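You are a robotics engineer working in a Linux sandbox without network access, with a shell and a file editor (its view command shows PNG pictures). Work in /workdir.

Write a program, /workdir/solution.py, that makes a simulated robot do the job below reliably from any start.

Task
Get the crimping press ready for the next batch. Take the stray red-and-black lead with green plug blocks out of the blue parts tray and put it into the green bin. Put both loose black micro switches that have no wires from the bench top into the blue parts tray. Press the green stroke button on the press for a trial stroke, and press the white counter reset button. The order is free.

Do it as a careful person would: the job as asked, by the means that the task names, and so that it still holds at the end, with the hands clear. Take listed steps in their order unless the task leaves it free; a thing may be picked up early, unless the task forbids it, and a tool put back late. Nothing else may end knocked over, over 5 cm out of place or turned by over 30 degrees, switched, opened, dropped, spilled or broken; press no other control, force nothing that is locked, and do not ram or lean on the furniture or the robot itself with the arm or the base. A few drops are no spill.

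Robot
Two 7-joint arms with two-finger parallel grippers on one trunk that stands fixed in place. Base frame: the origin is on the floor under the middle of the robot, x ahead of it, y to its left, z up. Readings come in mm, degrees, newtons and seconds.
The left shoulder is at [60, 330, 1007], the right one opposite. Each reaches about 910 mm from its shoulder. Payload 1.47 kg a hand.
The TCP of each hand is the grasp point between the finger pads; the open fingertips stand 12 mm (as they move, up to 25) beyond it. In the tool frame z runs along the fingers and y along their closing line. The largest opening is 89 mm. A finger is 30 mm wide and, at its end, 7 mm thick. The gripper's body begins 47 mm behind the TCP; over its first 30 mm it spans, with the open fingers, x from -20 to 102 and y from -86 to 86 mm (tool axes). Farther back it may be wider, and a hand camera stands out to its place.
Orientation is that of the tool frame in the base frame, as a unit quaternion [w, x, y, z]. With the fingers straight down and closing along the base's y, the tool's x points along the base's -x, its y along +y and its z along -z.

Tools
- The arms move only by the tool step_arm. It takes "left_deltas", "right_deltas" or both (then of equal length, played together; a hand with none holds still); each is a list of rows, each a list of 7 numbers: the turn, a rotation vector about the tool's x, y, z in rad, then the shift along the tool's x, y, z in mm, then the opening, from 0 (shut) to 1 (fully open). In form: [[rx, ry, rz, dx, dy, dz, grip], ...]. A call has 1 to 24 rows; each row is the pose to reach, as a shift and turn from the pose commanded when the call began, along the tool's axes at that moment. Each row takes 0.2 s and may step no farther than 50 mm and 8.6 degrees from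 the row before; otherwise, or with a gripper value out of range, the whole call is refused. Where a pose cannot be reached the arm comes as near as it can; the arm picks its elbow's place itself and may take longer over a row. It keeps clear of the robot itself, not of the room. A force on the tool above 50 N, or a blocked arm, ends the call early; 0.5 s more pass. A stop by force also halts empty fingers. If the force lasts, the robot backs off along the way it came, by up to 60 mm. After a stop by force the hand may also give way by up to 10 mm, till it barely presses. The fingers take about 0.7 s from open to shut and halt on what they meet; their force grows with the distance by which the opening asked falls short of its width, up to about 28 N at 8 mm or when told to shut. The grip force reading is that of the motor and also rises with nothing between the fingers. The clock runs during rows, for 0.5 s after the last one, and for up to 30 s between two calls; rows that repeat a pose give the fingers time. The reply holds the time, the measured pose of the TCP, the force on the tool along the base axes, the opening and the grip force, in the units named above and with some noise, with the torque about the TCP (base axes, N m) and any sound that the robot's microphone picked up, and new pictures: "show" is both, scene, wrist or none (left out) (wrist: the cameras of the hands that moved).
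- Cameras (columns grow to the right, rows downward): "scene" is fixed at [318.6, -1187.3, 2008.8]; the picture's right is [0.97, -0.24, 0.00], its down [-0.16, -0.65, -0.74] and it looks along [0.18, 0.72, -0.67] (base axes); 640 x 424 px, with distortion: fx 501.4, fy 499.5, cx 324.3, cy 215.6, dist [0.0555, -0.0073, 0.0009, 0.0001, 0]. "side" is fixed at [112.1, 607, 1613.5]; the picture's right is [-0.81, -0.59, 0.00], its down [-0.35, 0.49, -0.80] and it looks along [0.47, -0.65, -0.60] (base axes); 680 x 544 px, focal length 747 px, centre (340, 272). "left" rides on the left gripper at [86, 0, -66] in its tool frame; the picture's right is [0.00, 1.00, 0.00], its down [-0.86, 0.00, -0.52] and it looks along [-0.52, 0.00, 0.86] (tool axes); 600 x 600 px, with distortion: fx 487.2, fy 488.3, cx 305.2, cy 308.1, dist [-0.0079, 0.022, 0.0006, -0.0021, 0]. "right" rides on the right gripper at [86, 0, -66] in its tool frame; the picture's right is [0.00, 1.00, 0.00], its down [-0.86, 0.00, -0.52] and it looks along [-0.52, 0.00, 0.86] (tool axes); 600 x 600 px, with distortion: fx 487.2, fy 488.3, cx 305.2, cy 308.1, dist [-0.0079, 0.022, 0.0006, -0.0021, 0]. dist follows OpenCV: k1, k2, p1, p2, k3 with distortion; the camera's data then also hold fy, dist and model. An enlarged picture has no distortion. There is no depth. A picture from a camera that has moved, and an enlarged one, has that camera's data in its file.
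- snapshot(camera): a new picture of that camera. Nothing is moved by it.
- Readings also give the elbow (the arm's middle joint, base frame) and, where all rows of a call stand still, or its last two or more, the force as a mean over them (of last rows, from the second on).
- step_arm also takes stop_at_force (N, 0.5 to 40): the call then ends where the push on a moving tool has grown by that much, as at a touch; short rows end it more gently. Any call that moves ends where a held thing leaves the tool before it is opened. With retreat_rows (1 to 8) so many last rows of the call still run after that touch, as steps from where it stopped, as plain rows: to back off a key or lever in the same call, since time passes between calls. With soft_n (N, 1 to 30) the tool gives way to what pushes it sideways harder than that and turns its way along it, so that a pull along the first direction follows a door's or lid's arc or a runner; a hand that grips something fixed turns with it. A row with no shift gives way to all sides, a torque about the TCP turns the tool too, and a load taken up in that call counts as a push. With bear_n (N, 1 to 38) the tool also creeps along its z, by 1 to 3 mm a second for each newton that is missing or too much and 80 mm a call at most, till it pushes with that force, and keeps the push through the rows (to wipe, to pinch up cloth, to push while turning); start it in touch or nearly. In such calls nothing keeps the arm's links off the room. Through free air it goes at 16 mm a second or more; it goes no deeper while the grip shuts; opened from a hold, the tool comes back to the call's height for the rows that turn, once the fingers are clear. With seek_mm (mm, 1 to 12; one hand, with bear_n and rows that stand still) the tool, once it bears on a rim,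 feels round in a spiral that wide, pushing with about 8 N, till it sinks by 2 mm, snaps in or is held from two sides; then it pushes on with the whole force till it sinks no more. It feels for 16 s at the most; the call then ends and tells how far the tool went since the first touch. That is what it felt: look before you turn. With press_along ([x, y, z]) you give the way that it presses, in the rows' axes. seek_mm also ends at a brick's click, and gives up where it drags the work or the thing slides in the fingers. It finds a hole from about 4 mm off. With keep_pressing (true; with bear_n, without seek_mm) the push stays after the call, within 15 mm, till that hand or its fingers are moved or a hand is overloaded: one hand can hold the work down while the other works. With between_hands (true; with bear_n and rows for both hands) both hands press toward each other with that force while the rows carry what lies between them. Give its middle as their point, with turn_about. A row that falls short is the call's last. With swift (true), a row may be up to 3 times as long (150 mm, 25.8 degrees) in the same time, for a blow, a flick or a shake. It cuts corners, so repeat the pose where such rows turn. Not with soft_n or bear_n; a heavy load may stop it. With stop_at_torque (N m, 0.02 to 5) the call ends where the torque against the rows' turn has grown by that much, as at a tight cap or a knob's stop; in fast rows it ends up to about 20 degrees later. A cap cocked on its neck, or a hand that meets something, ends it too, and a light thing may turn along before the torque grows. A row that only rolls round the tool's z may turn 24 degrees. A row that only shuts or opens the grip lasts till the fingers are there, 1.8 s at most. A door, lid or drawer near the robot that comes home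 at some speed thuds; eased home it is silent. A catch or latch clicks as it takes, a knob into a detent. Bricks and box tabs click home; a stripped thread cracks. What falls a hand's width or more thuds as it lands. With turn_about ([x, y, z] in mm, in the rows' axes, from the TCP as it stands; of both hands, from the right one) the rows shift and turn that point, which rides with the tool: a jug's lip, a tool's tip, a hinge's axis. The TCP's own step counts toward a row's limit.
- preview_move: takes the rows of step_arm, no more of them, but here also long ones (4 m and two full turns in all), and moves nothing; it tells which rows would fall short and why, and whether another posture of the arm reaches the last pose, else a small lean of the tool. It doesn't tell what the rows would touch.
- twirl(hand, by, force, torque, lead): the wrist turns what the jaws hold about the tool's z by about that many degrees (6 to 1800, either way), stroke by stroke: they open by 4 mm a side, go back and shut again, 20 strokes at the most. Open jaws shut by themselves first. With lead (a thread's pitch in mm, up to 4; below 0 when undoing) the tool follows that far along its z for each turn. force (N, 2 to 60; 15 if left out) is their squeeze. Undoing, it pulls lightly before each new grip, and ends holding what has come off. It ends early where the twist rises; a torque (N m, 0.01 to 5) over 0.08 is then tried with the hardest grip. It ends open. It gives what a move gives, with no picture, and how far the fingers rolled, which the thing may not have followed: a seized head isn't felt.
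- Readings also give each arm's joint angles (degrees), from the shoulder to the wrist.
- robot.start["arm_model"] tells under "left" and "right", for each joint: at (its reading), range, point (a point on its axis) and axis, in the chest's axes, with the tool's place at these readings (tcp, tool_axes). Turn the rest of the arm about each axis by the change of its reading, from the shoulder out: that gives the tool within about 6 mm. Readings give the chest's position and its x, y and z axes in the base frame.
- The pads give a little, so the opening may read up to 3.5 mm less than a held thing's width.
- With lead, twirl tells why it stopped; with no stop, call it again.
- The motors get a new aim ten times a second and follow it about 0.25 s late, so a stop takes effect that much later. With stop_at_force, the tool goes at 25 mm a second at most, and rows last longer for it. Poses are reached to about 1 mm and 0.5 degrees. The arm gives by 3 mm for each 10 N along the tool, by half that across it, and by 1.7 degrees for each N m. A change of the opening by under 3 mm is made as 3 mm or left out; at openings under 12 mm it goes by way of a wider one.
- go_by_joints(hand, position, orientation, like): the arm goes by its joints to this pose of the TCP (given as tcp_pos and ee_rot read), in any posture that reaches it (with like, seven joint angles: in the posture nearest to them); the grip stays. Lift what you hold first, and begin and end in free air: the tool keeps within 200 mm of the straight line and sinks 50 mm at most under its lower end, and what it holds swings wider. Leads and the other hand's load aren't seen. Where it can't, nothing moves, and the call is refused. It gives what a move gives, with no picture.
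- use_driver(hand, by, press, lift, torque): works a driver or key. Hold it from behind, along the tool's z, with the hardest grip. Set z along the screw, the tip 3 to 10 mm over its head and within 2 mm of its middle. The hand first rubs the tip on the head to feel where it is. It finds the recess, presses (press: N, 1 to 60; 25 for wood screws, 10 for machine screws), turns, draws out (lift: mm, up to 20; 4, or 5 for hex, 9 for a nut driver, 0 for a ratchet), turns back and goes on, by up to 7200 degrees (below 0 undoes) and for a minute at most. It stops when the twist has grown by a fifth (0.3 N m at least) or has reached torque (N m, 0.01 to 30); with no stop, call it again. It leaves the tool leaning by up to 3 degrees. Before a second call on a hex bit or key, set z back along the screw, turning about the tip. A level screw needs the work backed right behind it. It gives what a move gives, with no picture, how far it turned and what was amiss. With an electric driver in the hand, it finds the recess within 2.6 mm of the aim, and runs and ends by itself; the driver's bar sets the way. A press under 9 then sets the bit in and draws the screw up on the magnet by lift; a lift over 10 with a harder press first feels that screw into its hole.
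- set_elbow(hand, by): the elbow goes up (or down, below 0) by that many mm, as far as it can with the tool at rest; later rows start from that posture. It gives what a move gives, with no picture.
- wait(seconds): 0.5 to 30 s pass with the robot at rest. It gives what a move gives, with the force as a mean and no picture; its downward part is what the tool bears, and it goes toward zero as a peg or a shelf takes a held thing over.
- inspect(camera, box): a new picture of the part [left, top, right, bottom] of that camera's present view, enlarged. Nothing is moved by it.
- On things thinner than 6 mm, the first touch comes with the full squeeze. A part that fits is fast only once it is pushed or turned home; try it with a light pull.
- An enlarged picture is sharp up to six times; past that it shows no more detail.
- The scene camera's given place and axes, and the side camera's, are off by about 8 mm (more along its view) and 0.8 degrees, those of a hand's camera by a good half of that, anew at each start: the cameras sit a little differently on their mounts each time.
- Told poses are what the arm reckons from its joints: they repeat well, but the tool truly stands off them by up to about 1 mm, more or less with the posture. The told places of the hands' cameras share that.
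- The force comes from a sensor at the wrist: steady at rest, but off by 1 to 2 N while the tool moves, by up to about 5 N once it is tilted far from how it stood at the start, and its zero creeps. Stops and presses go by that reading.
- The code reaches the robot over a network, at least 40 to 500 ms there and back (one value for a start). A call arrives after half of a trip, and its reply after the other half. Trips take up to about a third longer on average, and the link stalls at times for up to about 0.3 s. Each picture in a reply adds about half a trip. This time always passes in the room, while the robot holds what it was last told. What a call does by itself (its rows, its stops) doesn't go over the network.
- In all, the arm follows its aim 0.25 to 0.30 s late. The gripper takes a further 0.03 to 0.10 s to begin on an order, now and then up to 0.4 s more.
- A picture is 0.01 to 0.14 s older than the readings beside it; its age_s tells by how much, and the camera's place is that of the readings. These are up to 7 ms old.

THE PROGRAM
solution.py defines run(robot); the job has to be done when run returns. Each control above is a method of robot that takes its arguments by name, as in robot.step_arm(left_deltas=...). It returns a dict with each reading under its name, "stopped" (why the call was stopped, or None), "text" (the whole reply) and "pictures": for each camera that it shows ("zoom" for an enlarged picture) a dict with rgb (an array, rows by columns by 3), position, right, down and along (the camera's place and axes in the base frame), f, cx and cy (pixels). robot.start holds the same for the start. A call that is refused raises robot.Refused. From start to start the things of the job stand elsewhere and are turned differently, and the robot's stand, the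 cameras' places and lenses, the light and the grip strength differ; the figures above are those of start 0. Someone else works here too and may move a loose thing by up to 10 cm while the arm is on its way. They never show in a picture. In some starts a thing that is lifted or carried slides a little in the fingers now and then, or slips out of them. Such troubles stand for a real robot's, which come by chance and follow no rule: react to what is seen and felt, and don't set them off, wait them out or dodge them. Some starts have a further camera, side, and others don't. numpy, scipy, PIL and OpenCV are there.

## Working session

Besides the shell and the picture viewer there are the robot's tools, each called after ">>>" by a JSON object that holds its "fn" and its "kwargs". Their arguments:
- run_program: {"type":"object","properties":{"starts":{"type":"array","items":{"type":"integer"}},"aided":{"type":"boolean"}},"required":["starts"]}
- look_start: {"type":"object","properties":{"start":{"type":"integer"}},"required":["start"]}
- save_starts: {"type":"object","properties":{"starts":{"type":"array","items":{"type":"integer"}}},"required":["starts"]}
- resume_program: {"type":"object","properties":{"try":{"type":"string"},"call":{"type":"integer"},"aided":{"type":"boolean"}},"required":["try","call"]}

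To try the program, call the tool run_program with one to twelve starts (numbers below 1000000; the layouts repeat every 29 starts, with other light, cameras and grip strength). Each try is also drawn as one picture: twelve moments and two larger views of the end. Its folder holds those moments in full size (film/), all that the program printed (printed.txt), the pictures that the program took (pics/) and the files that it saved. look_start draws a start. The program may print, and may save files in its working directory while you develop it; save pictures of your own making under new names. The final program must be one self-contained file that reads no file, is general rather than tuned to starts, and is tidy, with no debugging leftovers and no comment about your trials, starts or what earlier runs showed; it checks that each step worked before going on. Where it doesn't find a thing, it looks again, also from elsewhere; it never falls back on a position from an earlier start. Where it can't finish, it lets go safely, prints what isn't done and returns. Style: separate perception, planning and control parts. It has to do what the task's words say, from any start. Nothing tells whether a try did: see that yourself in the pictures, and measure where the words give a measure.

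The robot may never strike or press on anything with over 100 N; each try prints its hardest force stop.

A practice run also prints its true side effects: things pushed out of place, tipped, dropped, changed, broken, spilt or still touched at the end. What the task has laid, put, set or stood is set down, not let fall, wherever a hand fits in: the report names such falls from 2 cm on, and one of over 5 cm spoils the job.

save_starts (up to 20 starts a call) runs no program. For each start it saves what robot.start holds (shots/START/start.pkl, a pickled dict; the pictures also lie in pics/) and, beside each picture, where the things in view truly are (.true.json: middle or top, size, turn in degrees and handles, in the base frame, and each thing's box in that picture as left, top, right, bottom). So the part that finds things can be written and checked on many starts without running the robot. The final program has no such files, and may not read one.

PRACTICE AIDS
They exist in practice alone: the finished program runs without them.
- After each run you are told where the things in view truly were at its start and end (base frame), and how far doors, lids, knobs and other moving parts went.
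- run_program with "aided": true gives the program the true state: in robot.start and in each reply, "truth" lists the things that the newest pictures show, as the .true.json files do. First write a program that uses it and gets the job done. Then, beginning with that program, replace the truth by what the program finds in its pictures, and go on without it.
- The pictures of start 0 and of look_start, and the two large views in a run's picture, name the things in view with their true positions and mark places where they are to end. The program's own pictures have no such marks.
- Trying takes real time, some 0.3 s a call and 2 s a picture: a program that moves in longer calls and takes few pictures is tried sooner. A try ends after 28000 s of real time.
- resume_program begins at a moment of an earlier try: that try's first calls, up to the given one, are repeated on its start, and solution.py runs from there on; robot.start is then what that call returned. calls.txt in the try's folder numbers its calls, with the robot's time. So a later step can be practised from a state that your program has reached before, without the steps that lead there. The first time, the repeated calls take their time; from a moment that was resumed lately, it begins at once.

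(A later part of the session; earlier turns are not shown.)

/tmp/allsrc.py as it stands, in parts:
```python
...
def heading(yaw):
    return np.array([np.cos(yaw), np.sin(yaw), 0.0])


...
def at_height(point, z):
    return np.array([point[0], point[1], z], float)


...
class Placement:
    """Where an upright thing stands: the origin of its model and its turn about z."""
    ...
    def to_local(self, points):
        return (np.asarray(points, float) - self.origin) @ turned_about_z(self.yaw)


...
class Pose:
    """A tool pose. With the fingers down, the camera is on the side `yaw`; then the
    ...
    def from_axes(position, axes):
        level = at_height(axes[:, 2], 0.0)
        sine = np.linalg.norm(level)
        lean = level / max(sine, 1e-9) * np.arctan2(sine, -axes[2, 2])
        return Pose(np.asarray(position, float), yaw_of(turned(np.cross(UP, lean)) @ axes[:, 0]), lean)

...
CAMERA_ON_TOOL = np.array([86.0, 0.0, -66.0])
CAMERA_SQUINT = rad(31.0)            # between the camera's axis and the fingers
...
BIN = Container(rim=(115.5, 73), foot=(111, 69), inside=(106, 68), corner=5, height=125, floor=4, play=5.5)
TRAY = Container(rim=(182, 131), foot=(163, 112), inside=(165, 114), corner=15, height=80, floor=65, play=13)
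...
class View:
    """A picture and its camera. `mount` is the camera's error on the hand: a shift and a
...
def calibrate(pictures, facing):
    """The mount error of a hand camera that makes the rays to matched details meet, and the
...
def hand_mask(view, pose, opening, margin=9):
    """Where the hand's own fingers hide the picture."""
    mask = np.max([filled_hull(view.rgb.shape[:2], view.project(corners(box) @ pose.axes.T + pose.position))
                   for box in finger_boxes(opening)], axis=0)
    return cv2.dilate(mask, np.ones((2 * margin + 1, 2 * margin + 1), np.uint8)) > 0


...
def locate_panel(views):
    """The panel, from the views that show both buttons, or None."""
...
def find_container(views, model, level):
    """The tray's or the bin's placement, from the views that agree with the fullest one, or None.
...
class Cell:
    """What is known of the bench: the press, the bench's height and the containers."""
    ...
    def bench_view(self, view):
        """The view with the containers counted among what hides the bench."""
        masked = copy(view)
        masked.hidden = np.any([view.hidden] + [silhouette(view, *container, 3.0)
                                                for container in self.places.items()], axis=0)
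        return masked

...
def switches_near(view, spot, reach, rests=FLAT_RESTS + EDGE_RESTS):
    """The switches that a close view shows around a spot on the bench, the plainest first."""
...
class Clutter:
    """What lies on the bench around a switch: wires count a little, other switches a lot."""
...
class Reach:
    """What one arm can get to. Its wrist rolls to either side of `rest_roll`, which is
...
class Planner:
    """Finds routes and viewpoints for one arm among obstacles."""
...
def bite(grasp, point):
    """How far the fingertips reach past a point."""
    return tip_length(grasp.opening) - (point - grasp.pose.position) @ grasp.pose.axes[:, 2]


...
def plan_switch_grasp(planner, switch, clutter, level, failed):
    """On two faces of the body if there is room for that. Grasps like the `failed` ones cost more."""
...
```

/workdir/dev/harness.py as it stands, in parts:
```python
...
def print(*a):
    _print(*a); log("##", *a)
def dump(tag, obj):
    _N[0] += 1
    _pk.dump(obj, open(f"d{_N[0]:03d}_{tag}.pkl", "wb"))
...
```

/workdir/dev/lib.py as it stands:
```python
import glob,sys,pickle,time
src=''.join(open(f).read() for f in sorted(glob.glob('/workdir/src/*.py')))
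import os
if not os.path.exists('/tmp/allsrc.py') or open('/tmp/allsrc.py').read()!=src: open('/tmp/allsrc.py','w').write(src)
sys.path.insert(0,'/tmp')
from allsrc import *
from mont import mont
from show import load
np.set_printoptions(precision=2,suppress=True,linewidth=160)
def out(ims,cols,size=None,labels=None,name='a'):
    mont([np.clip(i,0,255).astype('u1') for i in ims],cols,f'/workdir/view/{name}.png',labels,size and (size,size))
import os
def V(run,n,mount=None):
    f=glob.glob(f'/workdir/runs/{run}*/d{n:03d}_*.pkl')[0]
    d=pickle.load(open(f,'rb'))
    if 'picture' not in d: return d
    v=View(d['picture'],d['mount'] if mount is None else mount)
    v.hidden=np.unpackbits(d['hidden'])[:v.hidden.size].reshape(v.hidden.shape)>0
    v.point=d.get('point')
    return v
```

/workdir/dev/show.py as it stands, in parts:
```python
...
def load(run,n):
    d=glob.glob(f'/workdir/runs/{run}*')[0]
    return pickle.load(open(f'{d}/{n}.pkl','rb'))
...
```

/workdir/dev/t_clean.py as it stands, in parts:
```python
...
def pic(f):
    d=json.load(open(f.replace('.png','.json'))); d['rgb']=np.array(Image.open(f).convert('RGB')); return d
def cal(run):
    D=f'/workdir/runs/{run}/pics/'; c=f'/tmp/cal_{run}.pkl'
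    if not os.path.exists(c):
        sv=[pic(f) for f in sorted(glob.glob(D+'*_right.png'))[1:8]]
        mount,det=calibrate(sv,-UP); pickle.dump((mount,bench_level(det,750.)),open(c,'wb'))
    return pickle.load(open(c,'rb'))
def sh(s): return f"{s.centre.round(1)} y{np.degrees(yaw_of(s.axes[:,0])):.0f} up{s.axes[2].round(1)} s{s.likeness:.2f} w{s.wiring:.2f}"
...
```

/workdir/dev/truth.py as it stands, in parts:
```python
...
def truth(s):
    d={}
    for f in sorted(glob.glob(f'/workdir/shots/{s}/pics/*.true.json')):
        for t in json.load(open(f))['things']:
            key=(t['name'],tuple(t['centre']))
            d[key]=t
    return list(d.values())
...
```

View /workdir/view/a.png

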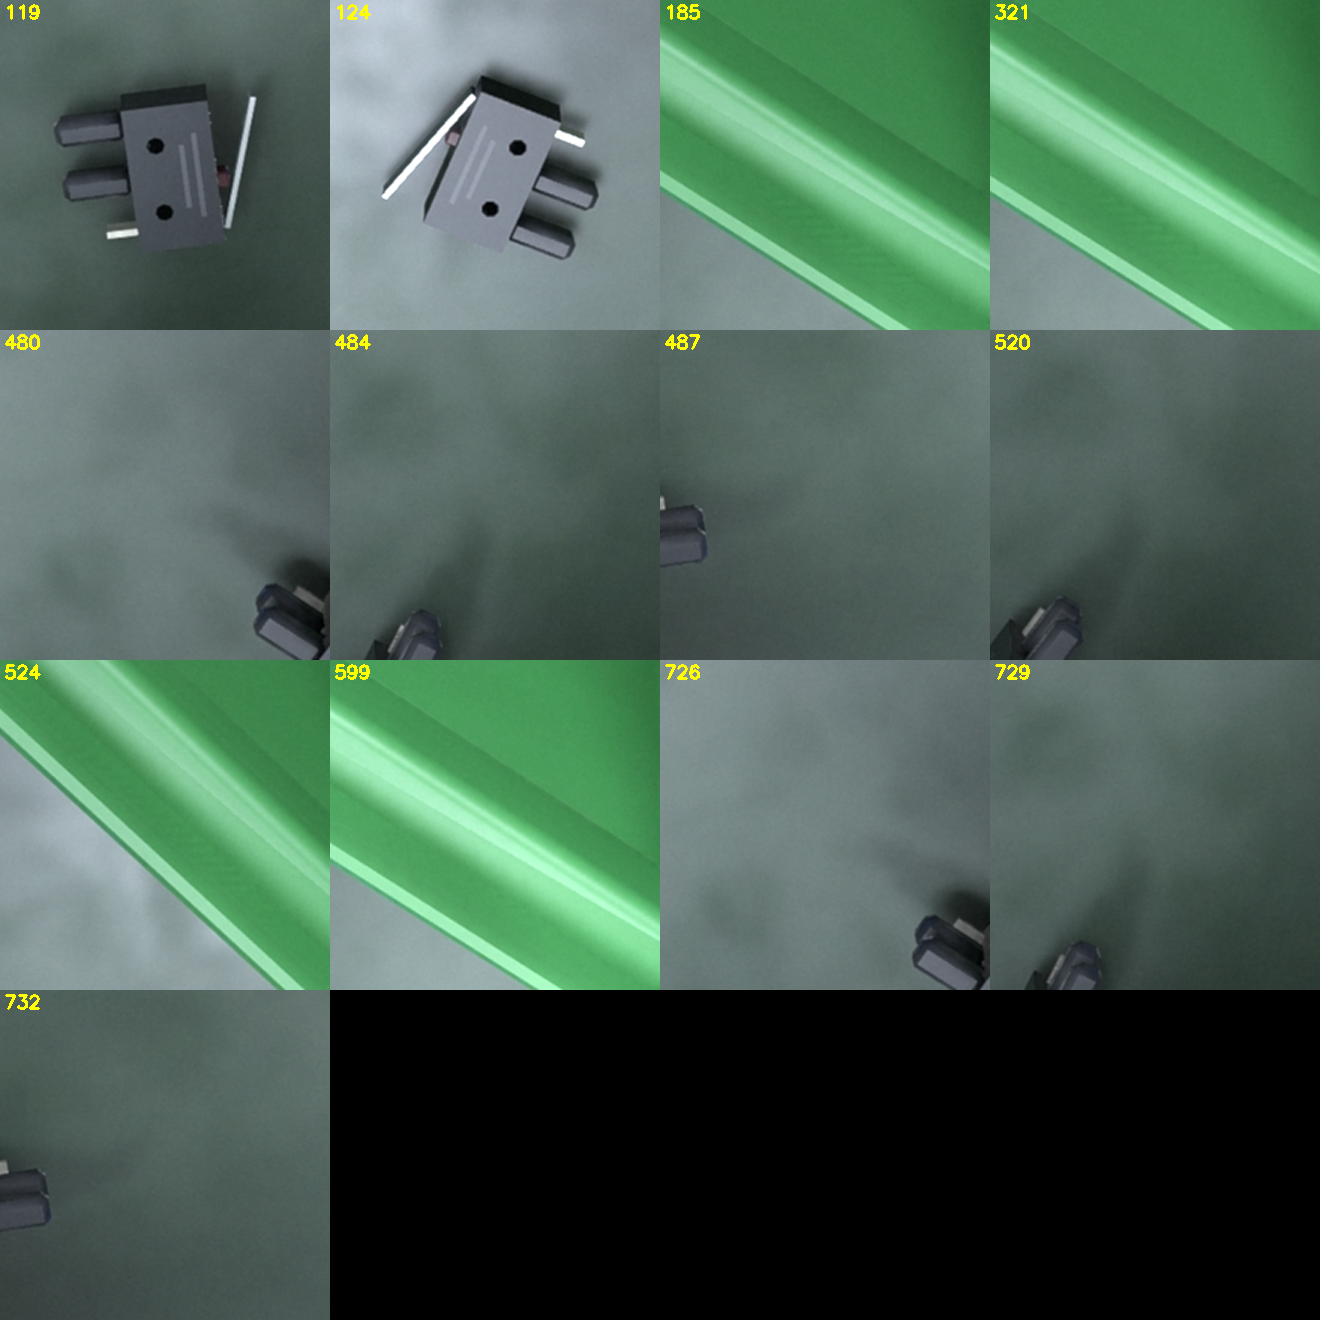

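```bash
cd /workdir/dev; cat ../src/70_planning.py; cat harness.py; cat x10.py; cat resume.txt; head -3 ../runs/030_start246/calls.txt
```

```text
# ======================================================================================
# Planning: routes and viewpoints
# ======================================================================================

@lru_cache(maxsize=None)
def hand_points(opening):
    """Points all over the hand's surface, in the tool frame."""
    points = []
    for box in finger_boxes(opening) + HAND_BODY:
        axes = [np.linspace(a, b, int(abs(b - a) / 10) + 2) for a, b in np.transpose(box)]
        grid = np.stack(np.meshgrid(*axes), -1).reshape(-1, 3)
        points.append(grid[np.any(np.isclose(grid, box[0]) | np.isclose(grid, box[1]), axis=1)])
    return np.vstack(points)


def distance_to(obstacles, points):
    """From each point to the nearest obstacle; obstacles are (placement, boxes) pairs."""
    nearest = np.full(len(points), np.inf)
    for placement, boxes in obstacles:
        local = placement.to_local(points)
        for box in boxes:
            outside = np.abs(local - box.mean(0)) - np.abs(box[1] - box[0]) / 2
            signed = np.linalg.norm(np.maximum(outside, 0), axis=1) + np.minimum(outside.max(1), 0)
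            nearest = np.minimum(nearest, signed)
    return nearest


@dataclass
class Reach:
    """What one arm can get to. Its wrist rolls to either side of `rest_roll`, which is
    counted from the line between the shoulder and the tool."""
    shoulder: np.ndarray
    rest_roll: float

    def bearing(self, position):
        return yaw_of(position - self.shoulder)

    def roll(self, pose):
        return wrap(pose.yaw - self.bearing(pose.position) - self.rest_roll)

    def wrist(self, pose):
        along = pose.axes[:, 2]
        behind = pose.position - WRIST_BEHIND_TOOL * along
        home = self.shoulder - behind
        return behind + WRIST_OFFSET * unit(home - (home @ along) * along)

    def stretches_to(self, pose, slack=0.0):
        return np.linalg.norm(self.wrist(pose) - self.shoulder) < WRIST_REACH + slack

    def allows(self, pose):
        return abs(self.roll(pose)) < ROLL_LIMIT and self.stretches_to(pose)

    def between(self, start, goal, stride, turn=rad(7.0)):
        """Evenly spaced poses up to `goal`, which roll the way that the wrist can."""
        swing = self.roll(goal) - self.roll(start) + self.bearing(goal.position) - self.bearing(start.position)
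        shift, tilt = goal.position - start.position, goal.lean - start.lean
        count = max(1, int(np.ceil(max(np.linalg.norm(shift) / stride, (abs(swing) + np.linalg.norm(tilt)) / turn))))
        return [Pose(start.position + share * shift, start.yaw + share * swing, start.lean + share * tilt)
                for share in np.arange(1, count + 1) / count]


NO_LOAD = np.zeros((0, 3))


class Planner:
    """Finds routes and viewpoints for one arm among obstacles."""

    def __init__(self, reach, obstacles):
        self.reach, self.obstacles = reach, obstacles

    def clearance(self, pose, opening, load=NO_LOAD):
        """Of the hand, the wrist and a load given as points in the tool frame."""
        points = np.vstack([hand_points(int(np.ceil(opening))), load]) @ pose.axes.T + pose.position
        wrist = self.reach.wrist(pose)
        forearm = np.array([wrist, wrist + 100 * unit(self.reach.shoulder + 200 * UP - wrist)])
        return min(distance_to(self.obstacles, points).min(), distance_to(self.obstacles, forearm).min() - 65)

    def is_free(self, poses, opening, margin, load=NO_LOAD):
        path = [pose for start, goal in zip(poses, poses[1:]) for pose in self.reach.between(start, goal, 20, rad(10))]
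        return (all(self.reach.stretches_to(pose, slack=3.0) for pose in path)
                and all(self.clearance(pose, opening, load) >= margin for pose in path))

    def within_reach(self, pose):
        """The pose drawn toward the shoulder, as little as the arm needs."""
        inward = -heading(self.reach.bearing(pose.position))
        while not self.reach.stretches_to(pose) and np.linalg.norm((pose.position - self.reach.shoulder)[:2]) > 300:
            pose = pose.shifted(10 * inward)
        return pose

    def route(self, start, goal, opening, load=NO_LOAD):
        """Poses that lead from `start` to `goal`: straight, else raised, else drawn in as well."""
        room = min(self.clearance(pose, opening, load) for pose in (start, goal)) - 2
        top = max(start.position[2], goal.position[2])
        for margin in sorted({min(room, 25.0), min(room, 12.0)}, reverse=True):
            if self.is_free([start, goal], opening, margin, load):
                return [goal]
            for draw_in, rise in product((0, 40, 100, 180), (0, 15, 40, 80, 140)):
                via = [self.within_reach(replace(pose, position=at_height(pose.position, top + rise)
                                                 - draw_in * heading(self.reach.bearing(pose.position))))
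                       for pose in (start, goal)]
                if self.is_free([start, *via, goal], opening, margin, load):
                    return [*via, goal]
        return None

    def has_sight(self, pose, target):
        """Whether nothing stands between the hand's camera and the things around a target."""
        line = target + np.linspace(0.06, 0.6, 14)[:, None] * (pose.position + pose.axes @ CAMERA_ON_TOOL - target)
        return distance_to(self.obstacles, line).min() > 18

    def viewpoint(self, target, yaw, tilt, distance):
        """A free pose whose camera looks at `target` from about the given side, tilt and distance."""
        outward, options = heading(self.reach.bearing(target)), []
        for turn, nod, stretch, scale in product(rad([0, 20, -20, 40, -40, 70, -70, 110, -110, 160]), rad([0, -12]),
                                                 rad([0, 8, 16, 24]), (1.0, 0.88, 0.76)):
            lean = (CAMERA_SQUINT - tilt - nod) * heading(yaw + turn) + stretch * outward
            pose = viewing(target, yaw + turn, lean, distance * scale)
            if self.reach.allows(pose):
                blocked = not self.has_sight(pose, target)
                options.append((abs(turn) + 2 * abs(nod) + 2 * stretch + 2 * (1 - scale) + 3 * blocked, pose))
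        return cheapest(options, lambda pose: self.clearance(pose, FULL_OPENING) > 35)


def cheapest(options, is_possible):
    """The possible one of (cost, choice) pairs that costs least, or None."""
    return next((choice for _, choice in sorted(options, key=lambda option: option[0]) if is_possible(choice)), None)


def viewing(target, yaw, lean, distance):
    """The pose whose camera has `target` in the middle of its picture."""
    pose = Pose(target, yaw, lean)
    sight = np.array([-np.sin(CAMERA_SQUINT), 0.0, np.cos(CAMERA_SQUINT)])
    return pose.shifted(-pose.axes @ (distance * sight + CAMERA_ON_TOOL))




# ---- development harness (not part of the solution) ----
import pickle as _pk, time as _time
np.set_printoptions(precision=1, suppress=True, linewidth=170)
_N, _print = [0], print
def log(*a):
    with open("log.txt", "a") as f: _print(*a, file=f)
def print(*a):
    _print(*a); log("##", *a)
def dump(tag, obj):
    _N[0] += 1
    _pk.dump(obj, open(f"d{_N[0]:03d}_{tag}.pkl", "wb"))
def plain(v):
    return dict(picture=v.picture, hidden=np.packbits(v.hidden), mount=getattr(v, "mount", None))
_play0, _look0, _zoom0, _read0 = Arm._play, Arm.look, Arm.zoom, Arm._read
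def _read(self, reply):
    _read0(self, reply); self.reply = reply
def _play(self, poses, *a, **o):
    _play0(self, poses, *a, **o)
    log(f"  {self.side[0]} t{self.reply['time']:.0f} n{len(poses)}", self.pose.position, f"y{np.degrees(self.pose.yaw):.0f} l{np.degrees(np.linalg.norm(self.pose.lean)):.0f} m{self.miss(poses[-1]):.1f}",
          np.round(self.reply[self.side + '_joint angles']).astype(int), "F", self.force, f"w{self.width}", "e", np.round(self.reply[self.side + '_elbow']).astype(int), self.heard, "STOP" if self.stopped and "as much as was asked" in self.stopped else self.stopped or "")
def _look(self):
    v = _look0(self); v.mount = self.mount; dump("look_" + self.side, plain(v)); log("  look", _N[0]); return v
def _zoom(self, view, point, hw):
    v = _zoom0(self, view, point, hw); v.mount = self.mount; dump("zoom", dict(plain(v), point=point)); log("  zoom", _N[0], point); return v
Arm._play, Arm.look, Arm.zoom, Arm._read = _play, _look, _zoom, _read
def _show(r):
    if isinstance(r, (list, tuple)): return "[" + "; ".join(_show(x) for x in r[:6]) + f"]{len(r)}"
    if isinstance(r, Placement): return f"{r.origin} {np.degrees(r.yaw):.1f}"
    if isinstance(r, Panel): return _show(r.press)
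    if isinstance(r, Lead): return f"{_show(r.ferrite)} s{r.likeness:.2f} n{len(r.outline)}"
    if isinstance(r, Switch): return f"{r.centre} y{np.degrees(yaw_of(r.axes[:,0])):.0f} up{r.axes[2].round()} s{r.likeness:.2f} w{r.wiring:.2f}"
    if isinstance(r, Grasp): return f"{_show(r.pose)} o{r.opening:.1f} w{r.width:.1f}"
    if isinstance(r, Pose): return f"{r.position} y{np.degrees(r.yaw):.0f} lean{np.degrees(r.lean[:2])}"
    if isinstance(r, np.ndarray) and r.size > 8: return str(r.shape)
    return str(r)
def _trace(name):
    f = globals()[name]
    def g(*a, **k):
        t = _time.process_time(); r = f(*a, **k); log(f"> {name} {_time.process_time()-t:.1f}s", _show(r)); return r
    globals()[name] = g
for _n in ("locate_panel counter_changed counter_is_zero calibrate bench_level find_container is_still_there stray_ferrite busy_spots switches_near switch_again has_arrived has_appeared lead_again lies_in_bin "
           "plan_drawing_nearer plan_lead_grasp plan_switch_grasp plan_into_bin plan_into_tray").split():
    _trace(_n)
_survey0 = BenchJob._survey
def _survey(self, *a):
    try: _survey0(self, *a)
    finally: dump("cal", dict(mount=self.arm.mount, level=self.cell.level, press=(self.cell.press.origin, self.cell.press.yaw),
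                              places={("tray" if m is TRAY else "bin"): (p.origin, p.yaw) for m, p in self.cell.places.items()}))
BenchJob._survey = _survey
_lfl0 = BenchJob._look_for_lead
def _lfl(self, *a):
    r = _lfl0(self, *a); log("> look_for_lead", _show(r)); return r
BenchJob._look_for_lead = _lfl
_untw0 = Arm.untwist
def _untw(self):
    j = self.joints; _untw0(self); log("> untwist", np.round(j), np.round(self.joints), self.pose.position, self.stopped or "")
Arm.untwist = _untw
_ha0 = has_appeared
def has_appeared(before, after, spot):
    log("> appeared_at", np.round(spot, 1).tolist()); return _ha0(before, after, spot)

# ---- practice only: one switch, from a resumed moment, with the first survey of the earlier try ----
import glob as _glob, os as _os
def _first(D):
    c = sorted(_glob.glob(D + "/d*_cal.pkl"))[0]; n = int(_os.path.basename(c)[1:4]); mount = _pk.load(open(c, "rb"))["mount"]; vs = []
    for k in range(n - 7, n):
        d = _pk.load(open(_glob.glob(f"{D}/d{k:03d}_look_right.pkl")[0], "rb")); v = View(d["picture"], mount)
        v.hidden = np.unpackbits(d["hidden"])[:v.hidden.size].reshape(v.hidden.shape) > 0; vs.append(v)
    return vs
def run(robot):
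    press = PressJob(robot); press.find_panel(); press.park()
    bench = BenchJob(robot, press.panel.press)
    bench.first_views, bench.ATTEMPTS = _first(open("/workdir/dev/resume.txt").read().strip()), 3
    try: bench.move_switch()
    except Unfinished as e: print("Not done", e)
    bench.park()
/workdir/runs/025_start8
1 2.4 s step_arm
2 2.5 s snapshot
3 2.7 s snapshot
```

View /workdir/runs/030_start246/pics/130_right.png

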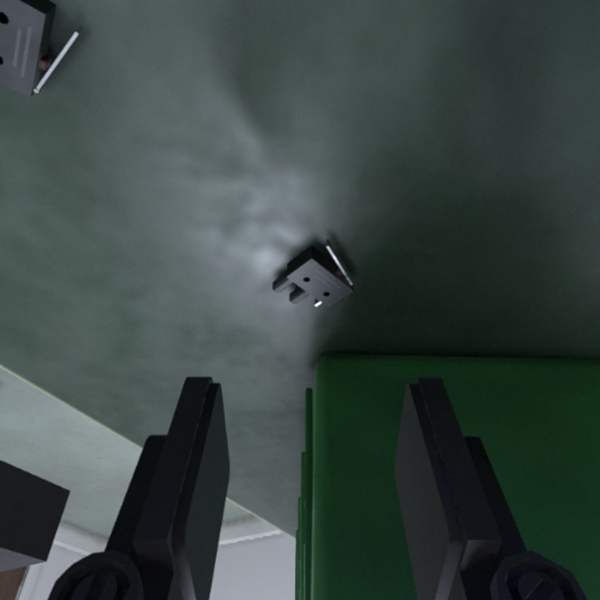

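```bash
cd /workdir/dev; cat ../runs/030_start246/pics/130_right.json; cat ../src/45_containers.py | sed -n 1,127p; cat t_hov.py
```

```text
{"position": [601.2, -152.7, 879.6], "right": [0.874, -0.4858, 0.0012], "down": [-0.3319, -0.5951, 0.7319], "along": [-0.3548, -0.6401, -0.6815], "f": 487.2, "cx": 305.2, "cy": 308.1, "fy": 488.3, "dist": [-0.0079, 0.022, 0.0006, -0.0021, 0], "model": "radial", "age_s": 0.044}# ======================================================================================
# Perception: bench, tray and bin
# ======================================================================================

def bench_level(points, expected):
    """The bench's height: the lowest dense layer among triangulated details."""
    heights = points[np.abs(points[:, 2] - expected) < 25, 2]
    if len(heights) < 25:
        return None
    layer = heights[np.abs(heights - np.median(heights)) < 9]
    return float(np.percentile(layer, 17))


def fit_container(view, model, mask, level):
    """The placement at which a container's outline fits a blob of its colour, as
    (placement, share of the outline that was seen and fits), or None.

    Blob and model are compared by how far they extend in each direction of the picture.
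    Directions in which the picture's border or the fingers cut the blob are left out."""
    cut = cv2.dilate(np.pad(view.hidden[2:-2, 2:-2], 2, constant_values=True).astype(np.uint8), np.ones((5, 5)))
    hull = cv2.convexHull(cv2.findNonZero(mask.astype(np.uint8)))[:, 0]
    angles = np.linspace(0, 2 * np.pi, 72, endpoint=False)
    directions = np.array([np.cos(angles), np.sin(angles)])
    outermost = hull[np.argmax(hull @ directions, axis=0)]
    extent = np.max(hull @ directions, axis=0) + 0.5
    whole = cut[outermost[:, 1], outermost[:, 0]] == 0
    if whole.sum() < 18:
        return None
    outline = model.outline

    def misfit(guess):
        pixels = view.project(Placement(at_height(guess, level), guess[2] / 100).to_base(outline))
        beyond = np.max(pixels @ directions, axis=0) - extent
        return np.where(whole, beyond, np.minimum(beyond, 0))

    middle = view.on_level(hull.mean(0), level + model.height / 2)
    fits = [optimize.least_squares(misfit, [middle[0], middle[1], 100 * yaw], loss="soft_l1", max_nfev=40)
            for yaw in rad([0, 45, 90, 135])]
    best = min(fits, key=lambda fit: fit.cost)
    best = optimize.least_squares(misfit, best.x, loss="cauchy", f_scale=1.5)
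    fitting = whole & (np.abs(best.fun) < 4)
    if fitting.sum() < 0.75 * whole.sum() or best.fun.min() < -25:
        return None
    return Placement(at_height(best.x, level), best.x[2] / 100), fitting.mean()


def colour_mask(view, model):
    mask = is_blue(view.rgb) if model is TRAY else is_green(view.rgb) & ~is_plug(view.rgb)
    return cv2.morphologyEx((mask & ~view.hidden).astype(np.uint8), cv2.MORPH_OPEN, np.ones((3, 3), np.uint8))


def find_container(views, model, level):
    """The tray's or the bin's placement, from the views that agree with the fullest one, or None.
    Narrow gaps in its colour are bridged, and then wide ones, as a held lead cuts them."""
    fits = []
    for view, gap in product(views, (7, 25)):
        joined = cv2.morphologyEx(colour_mask(view, model), cv2.MORPH_CLOSE, np.ones((gap, gap), np.uint8))
        fits += [fit for _, _, blob in blobs(joined, 4000)[:3]
                 if (fit := fit_container(view, model, blob, level)) is not None and fit[1] > 0.38]
    if not fits:
        return None
    best, _ = max(fits, key=lambda fit: fit[1])
    offsets = np.array([[*(other.origin - best.origin), 50 * wrap(2 * (other.yaw - best.yaw))] for other, _ in fits])
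    weights = [share ** 2 for _, share in fits] * (np.linalg.norm(offsets, axis=1) < 12)
    offset = np.average(offsets, axis=0, weights=weights)
    return Placement(best.origin + offset[:3], best.yaw + offset[3] / 100)


def silhouette(view, model, placement, margin):
    """Where a container that is wider by `margin` would hide the picture."""
    return view.covered_by(placement.to_base(model.outline + margin * np.sign(model.outline) * [1, 1, 0]))


def is_still_there(view, model, placement):
    """Whether a container's colour ends where it should, as far as a close view shows its rim."""
    deep, inner, outer, far = (silhouette(view, model, placement, margin)
                               for margin in (-model.play - 6, -model.play, model.play, model.play + 8))
    own = colour_mask(view, model) * far
    if not own.any():
        return False
    bare_rim = inner & ~deep & ~view.hidden & (filled_hull(own.shape, cv2.findNonZero(own)) == 0)
    return bare_rim.sum() < 1500 and own[~outer].sum() < 500


@dataclass
class Cell:
    """What is known of the bench: the press, the bench's height and the containers."""
    press: Placement
    level: float
    places: dict = field(default_factory=dict)

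    @property
    def bench(self):
        return Placement(at_height(self.press.origin, self.level), self.press.yaw)

    @property
    def obstacles(self):
        return [(self.press, PRESS_BOXES)] + [(placement, model.walls) for model, placement in self.places.items()]

    def holder(self, point):
        """The container that a point lies over, or None."""
        return next((model for model, placement in self.places.items() if model.holds(placement, point)), None)

    def floor_under(self, point):
        holder = self.holder(point)
        return self.level + (holder.floor if holder else 0.0)

    def resting_place(self, view, pixel, height):
        """Where a thing is that is seen at a pixel and rests `height` over the bench or a container's floor."""
        for model in self.places:
            point = view.on_level(pixel, self.level + model.floor + height)
            if self.holder(point) is model:
                return point
        return view.on_level(pixel, self.level + height)

    def bench_view(self, view):
        """The view with the containers counted among what hides the bench."""
        masked = copy(view)
        masked.hidden = np.any([view.hidden] + [silhouette(view, *container, 3.0)
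                                                for container in self.places.items()], axis=0)
        return masked

    def is_near_work(self, points, margin=150.0):
        local = self.bench.to_local(points)[..., :2]
        return np.all((local > WORK_AREA[0] - [0, margin]) & (local < WORK_AREA[1] + margin), axis=-1)


from lib import *
import re
def cases(runs):
    for d in sorted(sum([glob.glob(f'/workdir/runs/{r}*') for r in runs],[])):
        if not os.path.exists(d+'/log.txt'): continue
        L=open(d+'/log.txt').read().split('\n')
        cals=sorted(glob.glob(d+'/d*_cal.pkl'))
        last=None
        for i,l in enumerate(L):
            if l.startswith('  look'): last=int(l.split()[1])
            if l.startswith('> switch_again'):
                cal=[c for c in cals if int(os.path.basename(c)[1:4])<last][-1]
                yield d,last,pickle.load(open(cal,'rb')),l
def cell_of(cal):
    c=Cell(Placement(*cal['press']),cal['level'])
    c.places={TRAY:Placement(*cal['places']['tray']),BIN:Placement(*cal['places']['bin'])}
    return c
def VV(d,n):
    dd=pickle.load(open(glob.glob(f'{d}/d{n:03d}_*.pkl')[0],'rb'))
    v=View(dd['picture'],dd['mount']); v.hidden=np.unpackbits(dd['hidden'])[:v.hidden.size].reshape(v.hidden.shape)>0
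    return v
if __name__=='__main__':
    ims=[];labs=[]
    for d,n,cal,l in cases(['017','012']):
        v=VV(d,n); c=cell_of(cal); b=c.bench_view(v)
        m=re.search(r'\[([^\[\]]*)\]',l)
        if not m: print(d,l); continue
        p=np.array(m.group(1).split(),float)
        pts=Plan(p,12,3).points
        print(d[-12:],n,l[15:],round(v.sees(pts).mean(),2),round(b.sees(pts).mean(),2))
        im=v.rgb.copy(); im[b.hidden]=im[b.hidden]//2+[100,0,0]
        cv2.circle(im,tuple(v.project(p).astype(int).tolist()),6,(255,255,0),2)
        ims.append(im);labs.append(f'{d[-3:]}:{n}')
    out(ims[:18],6,300,labs[:18])
```

```bash
cd /workdir/dev; cat ../src/10_geometry.py; cat ../src/30_camera.py; cat ../src/85_pressjob.py
```

```text
"""Get the crimping press ready for the next batch.

The left hand runs a trial stroke and resets the counter. The right hand moves the
stray lead from the blue tray to the green bin, and the two loose micro switches
from the bench to the tray. Everything is found with the hand cameras.

Lengths are in mm, angles in radians and forces in N, all in the base frame.
"""
from contextlib import suppress
from copy import copy
from dataclasses import dataclass, field, replace
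from functools import cached_property, lru_cache
from itertools import combinations, product

import cv2
import numpy as np
from scipy import ndimage, optimize
from scipy.spatial import ConvexHull
from scipy.spatial.transform import Rotation


# ======================================================================================
# Geometry
# ======================================================================================

UP = np.array([0.0, 0.0, 1.0])
rad = np.radians


def unit(v):
    return v / np.linalg.norm(v, axis=-1, keepdims=True)


def wrap(angle):
    return (angle + np.pi) % (2 * np.pi) - np.pi


def heading(yaw):
    return np.array([np.cos(yaw), np.sin(yaw), 0.0])


def yaw_of(v):
    return np.arctan2(v[1], v[0])


def at_height(point, z):
    return np.array([point[0], point[1], z], float)


def turned(vector):
    return Rotation.from_rotvec(vector).as_matrix()


def turned_about_z(yaw):
    c, s = np.cos(yaw), np.sin(yaw)
    return np.array([[c, -s, 0.0], [s, c, 0.0], [0.0, 0.0, 1.0]])


@dataclass
class Placement:
    """Where an upright thing stands: the origin of its model and its turn about z."""
    origin: np.ndarray
    yaw: float

    def to_base(self, points):
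        return np.asarray(points, float) @ turned_about_z(self.yaw).T + self.origin

    def to_local(self, points):
        return (np.asarray(points, float) - self.origin) @ turned_about_z(self.yaw)


@dataclass
class Pose:
    """A tool pose. With the fingers down, the camera is on the side `yaw`; then the
    fingers swing toward the level vector `lean`, by its length."""
    position: np.ndarray
    yaw: float
    lean: np.ndarray = field(default_factory=lambda: np.zeros(3))

    @property
    def axes(self):
        return turned(np.cross(self.lean, UP)) @ turned_about_z(self.yaw) @ np.diag([1.0, -1.0, -1.0])

    @staticmethod
    def from_axes(position, axes):
        level = at_height(axes[:, 2], 0.0)
        sine = np.linalg.norm(level)
        lean = level / max(sine, 1e-9) * np.arctan2(sine, -axes[2, 2])
        return Pose(np.asarray(position, float), yaw_of(turned(np.cross(UP, lean)) @ axes[:, 0]), lean)

    def shifted(self, shift):
        return replace(self, position=self.position + shift)

    def backed(self, distance):
        return self.shifted(-distance * self.axes[:, 2])


# ======================================================================================
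# Perception: cameras
# ======================================================================================

class View:
    """A picture and its camera. `mount` is the camera's error on the hand: a shift and a
    rotation vector in the camera's own axes."""

    def __init__(self, picture, mount=np.zeros(6)):
        self.picture = picture
        self.rgb = np.ascontiguousarray(picture["rgb"])
        told = np.column_stack([picture["right"], picture["down"], picture["along"]])
        self.origin = np.asarray(picture["position"], float) + told @ mount[:3]
        self.axes = told @ turned(mount[3:])
        self.focal = np.array([picture["f"], picture.get("fy", picture["f"])], float)
        self.centre = np.array([picture["cx"], picture["cy"]], float)
        self.distortion = np.asarray(picture.get("dist", np.zeros(5)), float)
        self.size = np.array(self.rgb.shape[1::-1])
        self.hidden = np.zeros(self.rgb.shape[:2], bool)

    def remounted(self, mount):
        view = View(self.picture, mount)
        view.hidden = self.hidden
        return view

    def _distorted(self, flat):
        k1, k2, p1, p2, k3 = self.distortion
        x, y = flat[..., 0], flat[..., 1]
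        r2 = np.minimum(x * x + y * y, 2.0)
        gain = 1 + r2 * (k1 + r2 * (k2 + r2 * k3))
        return np.stack([x * gain + 2 * p1 * x * y + p2 * (r2 + 2 * x * x),
                         y * gain + 2 * p2 * x * y + p1 * (r2 + 2 * y * y)], -1)

    def project(self, points):
        local = (np.asarray(points, float) - self.origin) @ self.axes
        flat = local[..., :2] / np.maximum(local[..., 2:], 1.0)
        return self._distorted(flat) * self.focal + self.centre - 0.5

    def rays(self, pixels):
        seen = (np.asarray(pixels, float) + 0.5 - self.centre) / self.focal
        flat = seen
        for _ in range(4):
            flat = flat + seen - self._distorted(flat)
        return unit(np.concatenate([flat, np.ones_like(flat[..., :1])], -1) @ self.axes.T)

    @cached_property
    def all_rays(self):
        return self.rays(np.stack(np.meshgrid(*map(np.arange, self.size)), -1))

    def covered_by(self, points):
        """The pixels whose rays meet the hull of some points, which may reach behind the camera."""
        faces = ConvexHull(np.vstack([points, self.origin]) - self.origin).equations
        return np.all(self.all_rays @ faces[np.abs(faces[:, 3]) < 1e-6, :3].T <= 0, axis=-1)

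    def on_level(self, pixels, z):
        rays = self.rays(pixels)
        return self.origin + rays * (z - self.origin[2]) / rays[..., 2:]

    def shows(self, points, margin=0):
        pixels = self.project(points)
        return np.all((pixels >= margin) & (pixels < self.size - margin), axis=-1)

    def sample(self, image, points):
        """The values of an image of this view at a two-dimensional array of points."""
        pixels = self.project(points).astype(np.float32)
        return cv2.remap(image, pixels[..., 0], pixels[..., 1], cv2.INTER_LINEAR, borderMode=cv2.BORDER_REPLICATE)

    def sees(self, points):
        """1 where points are in the picture and not behind the fingers, else 0."""
        return self.shows(points, 3) * self.sample((~self.hidden).astype(np.float32), points)

    def smoothly_sampled(self, points, pitch):
        """The picture at points `pitch` apart, smoothed as far as they are coarser than it."""
        pixels_per_step = self.focal[0] * pitch / np.linalg.norm(points.mean((0, 1)) - self.origin)
        return self.sample(cv2.GaussianBlur(self.rgb.astype(np.float32), (0, 0), 0.4 * pixels_per_step), points)

    def laid_out(self, plan):
        return self.smoothly_sampled(plan.points, plan.pitch)


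class Plan:
    """A square, level grid on which pictures are laid out as seen from above."""

    def __init__(self, centre, half_width, pitch):
        self.centre, self.pitch = np.asarray(centre, float), pitch
        self.middle = int(round(half_width / pitch))
        cells = np.arange(2 * self.middle + 1)
        self.points = self.to_base(np.stack(np.meshgrid(cells, cells), -1))

    def to_base(self, cells):
        level = (np.asarray(cells, float) - self.middle) * self.pitch
        return self.centre + np.concatenate([level, np.zeros_like(level[..., :1])], -1)

    def to_cells(self, points):
        return (np.asarray(points, float) - self.centre)[..., :2] / self.pitch + self.middle

    def disc(self, diameter):
        size = int(round(diameter / self.pitch)) | 1
        return cv2.getStructuringElement(cv2.MORPH_ELLIPSE, (size, size))


def filled_hull(shape, pixels):
    mask = np.zeros(shape, np.uint8)
    return cv2.fillConvexPoly(mask, cv2.convexHull(np.round(np.clip(pixels, -9000, 9000)).astype(np.int32)), 1)


def meeting_points(origins_a, rays_a, origins_b, rays_b):
    """Where pairs of rays come closest, and by how much they miss each other."""
    normal = np.cross(rays_a, rays_b)
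    square = np.maximum(np.sum(normal * normal, -1, keepdims=True), 1e-9)
    between = origins_b - origins_a
    along_a = np.sum(np.cross(between, rays_b) * normal, -1, keepdims=True) / square
    along_b = np.sum(np.cross(between, rays_a) * normal, -1, keepdims=True) / square
    middle = (origins_a + along_a * rays_a + origins_b + along_b * rays_b) / 2
    return middle, np.sum(between * normal, -1) / np.sqrt(square[..., 0])


def off_ray(view, through, point):
    """How far a point lies off the ray from a view through another point."""
    return np.linalg.norm(np.cross(unit(through - view.origin), point - view.origin))


def triangulate(views, points):
    """The point nearest to the rays from each view through its own point, and the worst miss."""
    rays = [unit(point - view.origin) for view, point in zip(views, points)]
    across = [np.eye(3) - np.outer(ray, ray) for ray in rays]
    best = np.linalg.lstsq(sum(across), sum(a @ v.origin for a, v in zip(across, views)), rcond=None)[0]
    return best, max(np.linalg.norm(a @ (best - v.origin)) for a, v in zip(across, views))


def details(view, axes):
    """Rays to the details of a picture, and their descriptors. The picture is first turned to
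    look along common axes, so that details compare well between views."""
    focal, half = 520.0, 440
    middle = view.axes[:, 2] @ axes

    def rays(pixels):
        flat = (pixels - half) / focal + middle[:2] / middle[2]
        return np.concatenate([flat, np.ones_like(flat[..., :1])], -1) @ axes.T

    cells = np.arange(2 * half)
    points = view.origin + 500 * rays(np.stack(np.meshgrid(cells, cells), -1))
    grey = view.sample(cv2.cvtColor(view.rgb, cv2.COLOR_RGB2GRAY), points)
    grey = (255 * np.sqrt(grey / 255)).astype(np.uint8)
    sift = cv2.SIFT_create(nfeatures=3000, contrastThreshold=0.008)
    found = {p.pt: p for p in sift.detect(grey, view.shows(points, 12).astype(np.uint8))}.values()
    for point in found:
        point.angle = 0
    found, descriptors = sift.compute(grey, list(found))
    return unit(rays(np.reshape([p.pt for p in found], (-1, 2)) - 0.25)), descriptors


def matched_rays(views, axes):
    """For each pair of views, the two views and their rays to the same details."""
    seen = [(view, *details(view, axes)) for view in views]
    for (view_a, rays_a, marks_a), (view_b, rays_b, marks_b) in combinations(seen, 2):
        if min(len(rays_a), len(rays_b)) < 10:
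            continue
        pairs = [(best.queryIdx, best.trainIdx)
                 for best, second in cv2.BFMatcher().knnMatch(marks_a, marks_b, k=2)
                 if best.distance < 0.7 * second.distance]
        if len(pairs) >= 8:
            first, second = np.transpose(pairs)
            yield (view_a, rays_a[first]), (view_b, rays_b[second])


def calibrate(pictures, facing):
    """The mount error of a hand camera that makes the rays to matched details meet, and the
    places of those details. The pictures all look roughly along `facing`."""
    right = unit(np.cross([0.0, 1.0, 0.0], facing))
    axes = np.column_stack([right, np.cross(facing, right), facing])
    matches = list(matched_rays([View(picture) for picture in pictures], axes))
    if not matches:
        return np.zeros(6), np.zeros((0, 3))
    sides = [(np.array([view.origin for view, rays in side for _ in rays]),
              np.array([view.axes for view, rays in side for _ in rays]),
              np.vstack([rays @ view.axes for view, rays in side])) for side in zip(*matches)]
    counts = np.array([len(rays) for (_, rays), _ in matches])
    weight = np.repeat(np.minimum(1.0, np.sqrt(30 / counts)), counts)

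    def rays(mount):
        for origins, cameras, local in sides:
            yield origins + cameras @ mount[:3]
            yield np.einsum("nij,nj->ni", cameras, local @ turned(mount[3:]).T)

    spread = np.array([3.0, 3.0, 3.0, 0.005, 0.005, 0.005])
    mount = np.zeros(6)
    for gate in (20.0, 4.0, 1.5):
        origins_a, rays_a, origins_b, rays_b = rays(mount)
        points, miss = meeting_points(origins_a, rays_a, origins_b, rays_b)
        depth = np.sum((points - origins_a) * rays_a, -1)
        keep = (np.abs(miss) < gate) & (depth > 150) & (depth < 800)
        keep &= np.linalg.norm(np.cross(rays_a, rays_b), axis=1) > 0.12

        def residuals(scaled):
            miss = meeting_points(*rays(scaled * spread))[1][keep]
            return np.concatenate([2 * weight[keep] * miss / np.sqrt(1 + np.abs(miss) / (gate / 4)), scaled])

        mount = optimize.least_squares(residuals, mount / spread).x * spread
    return mount, meeting_points(*rays(mount))[0][keep]


# ======================================================================================
# Control: the press's buttons
# ======================================================================================

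class Unfinished(Exception):
    """A step could not be done."""


class PressJob:
    """Finds the panel with the left hand and presses its two buttons."""

    STANDOFF = 45.0

    def __init__(self, robot):
        self.arm = Arm(robot, "left", rest_roll=np.pi)
        self.panel = None

    @staticmethod
    def _facing(position, pitch, turn=0.0, roll=0.0):
        """Fingers ahead, `pitch` below level, with the camera under them."""
        return Pose(np.asarray(position, float), np.pi + turn + roll, (np.pi / 2 - pitch) * heading(turn))

    def _go(self, pose, **options):
        if not self.arm.move(pose, **options):
            raise Unfinished("the left arm could not get to its pose")

    def _search(self):
        """Look ahead from one place after another; yields rough places of the stroke button."""
        shoulder = self.arm.reach.shoulder
        for y, z in ((-60, 175), (-170, 175), (70, 175), (-60, 100), (-60, 250)):
            self.arm.move(self._facing(shoulder + [280, y, z], rad(31)))
            found = controls_in(self.arm.look())
            if found is not None:
                yield found[0]

    def find_panel(self):
        for rough in self._search():
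            pictures = [self.arm.look().picture]
            x = self.arm.pose.position[0]
            for y, z, turn, roll in ((-45, 50, 12, -20), (95, 50, -15, -25), (25, 110, 0, 10)):
                position = [x + 25, rough[1] + y, rough[2] + z]
                self.arm.move(self._facing(position, rad(31 + (z - 50) / 4), rad(turn), rad(roll)))
                pictures.append(self.arm.look().picture)
            self.arm.mount, _ = calibrate(pictures, heading(0.0))
            self.panel = locate_panel([View(picture, self.arm.mount) for picture in pictures])
            if self.panel is not None:
                return
        raise Unfinished("the press's panel was not found")

    def _before(self, button, distance):
        """The pose with the shut fingertips at a distance in front of a button's face."""
        pose = self._facing(button, 0.0, self.panel.press.yaw)
        return pose.backed(BUTTON_HEIGHT + tip_length(0.0) + distance)

    def _read_counter(self):
        self._go(self._before(self.panel.stroke + 5 * UP, 80.0))
        return counter_digits(self.arm.look(), self.panel)

    def _push(self, button):
        """Touch a button and push it home by small steps. True if it clicked."""
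        arm = self.arm
        self._go(self._before(button, self.STANDOFF))
        self._go(self._before(button, 12.0), stride=15.0, tolerance=1.5)
        inward, unloaded = arm.pose.axes[:, 2], arm.force
        arm.feel(self._before(button, -10.0), force=1.5, stride=1.0)
        clicked, limit = False, 42.0
        for _ in range(24):
            push = (unloaded - arm.force) @ inward
            if "click" in arm.heard and not clicked:
                clicked, limit = True, min(limit, push + 5.0)
            if push > limit:
                break
            arm.nudge(inward)
        self._go(self._before(button, self.STANDOFF), stride=15.0)
        return clicked

    def trial_stroke(self):
        self.arm.set_opening(0.0)
        before = self._read_counter()
        for _ in range(3):
            clicked = self._push(self.panel.stroke)
            if counter_changed(before, self._read_counter()) or clicked:
                return
        raise Unfinished("the trial stroke did not happen")

    def reset_counter(self):
        for _ in range(3):
            clicked = self._push(self.panel.reset)
            if counter_is_zero(self._read_counter()) or clicked:
                return
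        raise Unfinished("the counter was not reset")

    def park(self):
        shoulder, position = self.arm.reach.shoulder, self.arm.pose.position
        self.arm.move(self._facing([shoulder[0] + 290, position[1], shoulder[2] + 175], rad(35)))
        self.arm.move(self._facing(shoulder + [230, 110, 200], rad(55)))
```

```bash
cd /workdir/dev; cat > t_cc.py <<'EOF'
from t_clean import *
def files(run,kind): return sorted(glob.glob(f'/workdir/runs/{run}/pics/*_{kind}.png'),key=lambda f:int(os.path.basename(f).split('_')[0]))
def pose_of(p):
    A=np.column_stack([p['right'],p['down'],p['along']])
    C=np.column_stack([[0,1,0],[-np.cos(CAMERA_SQUINT),0,-np.sin(CAMERA_SQUINT)],[-np.sin(CAMERA_SQUINT),0,np.cos(CAMERA_SQUINT)]])
    R=A@C.T; return Pose.from_axes(np.array(p['position'])-R@CAMERA_ON_TOOL,R)
def looked(f,mount,w=89):
    p=pic(f); v=View(p,mount); v.hidden=hand_mask(v,pose_of(p),w); return v
def cell_clean(run):
    c=f'/tmp/cell_{run}.pkl'
    mount,level=cal(run)
    sv=[looked(f,mount) for f in files(run,'right')[1:8]]
    if not os.path.exists(c):
        L=[pic(f) for f in files(run,'left')[2:6]]
        m,_=calibrate(L,heading(0.0)); panel=locate_panel([View(p,m) for p in L])
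        pl={k:find_container(sv,m_,level) for k,m_ in (('tray',TRAY),('bin',BIN))}
        pickle.dump(dict(press=(panel.press.origin,panel.press.yaw),level=level,places={k:(p.origin,p.yaw) for k,p in pl.items()}),open(c,'wb'))
    d=pickle.load(open(c,'rb'))
    cell=Cell(Placement(*d['press']),d['level']); cell.places={TRAY:Placement(*d['places']['tray']),BIN:Placement(*d['places']['bin'])}
    return cell,mount,sv
def planner_of(cell): return Planner(Reach(np.array([60.,-330,1007]),0.0),cell.obstacles)
def shg(g): return g and f"{g.pose.position.round(1)} y{np.degrees(g.pose.yaw):.0f} pitch{np.degrees(g.pose.lean@heading(g.pose.yaw)):.0f} roll{np.degrees(g.pose.lean@heading(g.pose.yaw+np.pi/2)):.0f} o{g.opening:.1f} w{g.width:.1f}"
if __name__=='__main__':
    run='030_start246'; cell,mount,sv=cell_clean(run); print(cell)
    v=cell.bench_view(View(pic(f'/workdir/runs/{run}/pics/124_zoom.png'),mount))
    s=switches_near(v,at_height([545,-259],cell.level),8)[0]; print(sh(s), np.degrees(s.yaw))
    g=plan_switch_grasp(planner_of(cell),s,Clutter(v,s,cell.level),cell.level,[]); print(shg(g),bite(g,s.centre))
    print(cell.places[BIN].to_local(s.centre))
    p=pose_of(pic(f'/workdir/runs/{run}/pics/130_right.png')); print(p.position,np.degrees(p.yaw),np.degrees(p.lean))
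EOF
python t_cc.py
```

```text
Cell(press=Placement(origin=array([ 609.54,  198.36, 1128.11]), yaw=np.float64(0.011055188748478884)), level=754.8427627017372, places={Container(rim=(182, 131), foot=(163, 112), inside=(165, 114), corner=15, height=80, floor=65, play=13): Placement(origin=array([754.68, -39.65, 754.84]), yaw=np.float64(1.7714619672818708)), Container(rim=(115.5, 73), foot=(111, 69), inside=(106, 68), corner=5, height=125, floor=4, play=5.5): Placement(origin=array([ 526.69, -433.13,  754.84]), yaw=np.float64(1.0333161278770517))})
[ 545.8 -259.   758. ] y16 up[0. 0. 1.] s0.79 w0.00 -164.0
[ 544.4 -256.   782.4] y61 pitch-16 roll-0 o39.9 w27.9 -0.02415389117814115
[159.36  72.73   3.2 ]
[ 552.23 -240.9   839.93] 60.9205767951623 [ -7.73 -14.06   0.  ]
```

```bash
cd /workdir/dev; cat truth.py; python - <<'EOF'
from truth import *
t=truth(14)
print(t if isinstance(t,dict) else t[:20])
EOF
ls; grep -h "plan_switch_grasp" ../runs/0{08,12,13,17,20}_*/log.txt | wc -l
```

```text
import json,glob,pickle,os
def truth(s):
    d={}
    for f in sorted(glob.glob(f'/workdir/shots/{s}/pics/*.true.json')):
        for t in json.load(open(f))['things']:
            key=(t['name'],tuple(t['centre']))
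            d[key]=t
    return list(d.values())
def start(s):
    return pickle.load(open(f'/workdir/shots/{s}/start.pkl','rb'))
if __name__=='__main__':
    for s in sorted(int(x) for x in os.listdir('/workdir/shots')):
        st=start(s)
        print('---',s,list(st['pictures']),st['left_tcp_pos'],st['right_tcp_pos'],st['chest position'])
        for t in sorted(truth(s),key=lambda t:t['name']):
            if t['name'] in('terminal reel','press ram'):continue
            print('   ',t['name'],t['centre'],t.get('size',''),t.get('yaw',''),t.get('tilt',''),t.get('axis',''),t.get('now',''))
[{'name': 'ferrite of the front lead', 'centre': [724.0, -69.0, 822.0], 'size': [29.0, 16.0, 14.0], 'yaw': -71.0, 'tilt': 2, 'foot_top_z': [815.0, 829.0], 'box': [403, 316, 417, 326]}, {'name': 'parts bin', 'centre': [527.0, -433.0, 812.0], 'size': [150.0, 235.0, 125.0], 'yaw': -31.0, 'tilt': 0, 'foot_top_z': [750.0, 875.0], 'handles': [[468.0, -531.0, 815.0]], 'box': [364, 388, 469, 544]}, {'name': 'spare micro switch', 'centre': [545.0, -259.0, 753.0], 'size': [27.0, 20.0, 7.0], 'yaw': 16.0, 'tilt': 0, 'foot_top_z': [750.0, 757.0]}, {'name': 'parts tray', 'centre': [755.0, -39.0, 790.0], 'size': [365.0, 262.0, 80.0], 'yaw': -78.0, 'tilt': 0, 'foot_top_z': [750.0, 830.0], 'box': [330, 265, 509, 390]}, {'name': 'spare micro switch', 'centre': [424.0, -93.0, 753.0], 'size': [27.0, 20.0, 7.0], 'yaw': 26.0, 'tilt': 0, 'foot_top_z': [750.0, 757.0], 'box': [284, 379, 297, 389]}, {'name': 'stroke button', 'centre': [610.0, 198.0, 1128.0], 'handles': [[605.0, 198.0, 1128.0]], 'moves': 'slides', 'axis': [1.0, 0.0, 0.0], 'now': -0.0, 'shut_open': [0.0, 4.0], 'box': [316, 160, 322, 170]}, {'name': 'counter reset button', 'centre': [610.0, 248.0, 1128.0], 'handles': [[605.0, 248.0, 1128.0]], 'moves':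 'slides', 'axis': [1.0, 0.0, 0.0], 'now': -0.0, 'shut_open': [0.0, 4.0]}, {'name': 'press power switch', 'centre': [606.0, 299.0, 1128.0], 'handles': [[599.0, 299.0, 1128.0]], 'moves': 'turns', 'axis': [1.0, 0.0, 0.0], 'pivot': [614.0, 299.0, 1128.0], 'now': 90.0, 'shut_open': [0.0, 90.0], 'box': [296, 147, 308, 158]}, {'name': 'terminal reel', 'centre': [569.0, 300.0, 1500.0], 'moves': 'turns', 'axis': [-1.0, 0.0, 0.0], 'pivot': [570.0, 300.0, 1500.0], 'now': 0.0, 'shut_open': [-190.0, 360.0], 'box': [245, 0, 332, 107]}, {'name': 'press ram', 'centre': [619.0, 237.0, 944.0], 'moves': 'slides', 'axis': [0.0, 0.0, -1.0], 'now': 0.0, 'shut_open': [0.0, 30.0], 'box': [302, 199, 326, 261]}]
base.py
build.sh
harness.py
kin.py
lib.py
mont.py
resume.txt
show.py
summ.py
t_153.py
t_179.py
t_225.py
t_225b.py
t_again.py
t_all.py
t_app.py
t_busy.py
t_cal.py
t_cc.py
t_clean.py
t_fa.py
t_fe.py
t_fe2.py
t_hov.py
t_hov2.py
t_inbin.py
t_inbin2.py
t_inbin3.py
t_joints.py
t_lean.py
t_lean2.py
t_lean3.py
t_loose.py
t_lost.py
t_meas.py
t_moved.py
t_new.py
t_new2.py
t_off.py
t_reach.py
t_still.py
t_still2.py
t_still3.py
t_stray.py
t_surv.py
t_sw.py
t_tray.py
t_wir.py
t_wire.py
truth.py
x1.py
x10.py
x2.py
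x3.py
x4.py
x5.py
x6.py
x7.py
x8.py
x9.py
79
```

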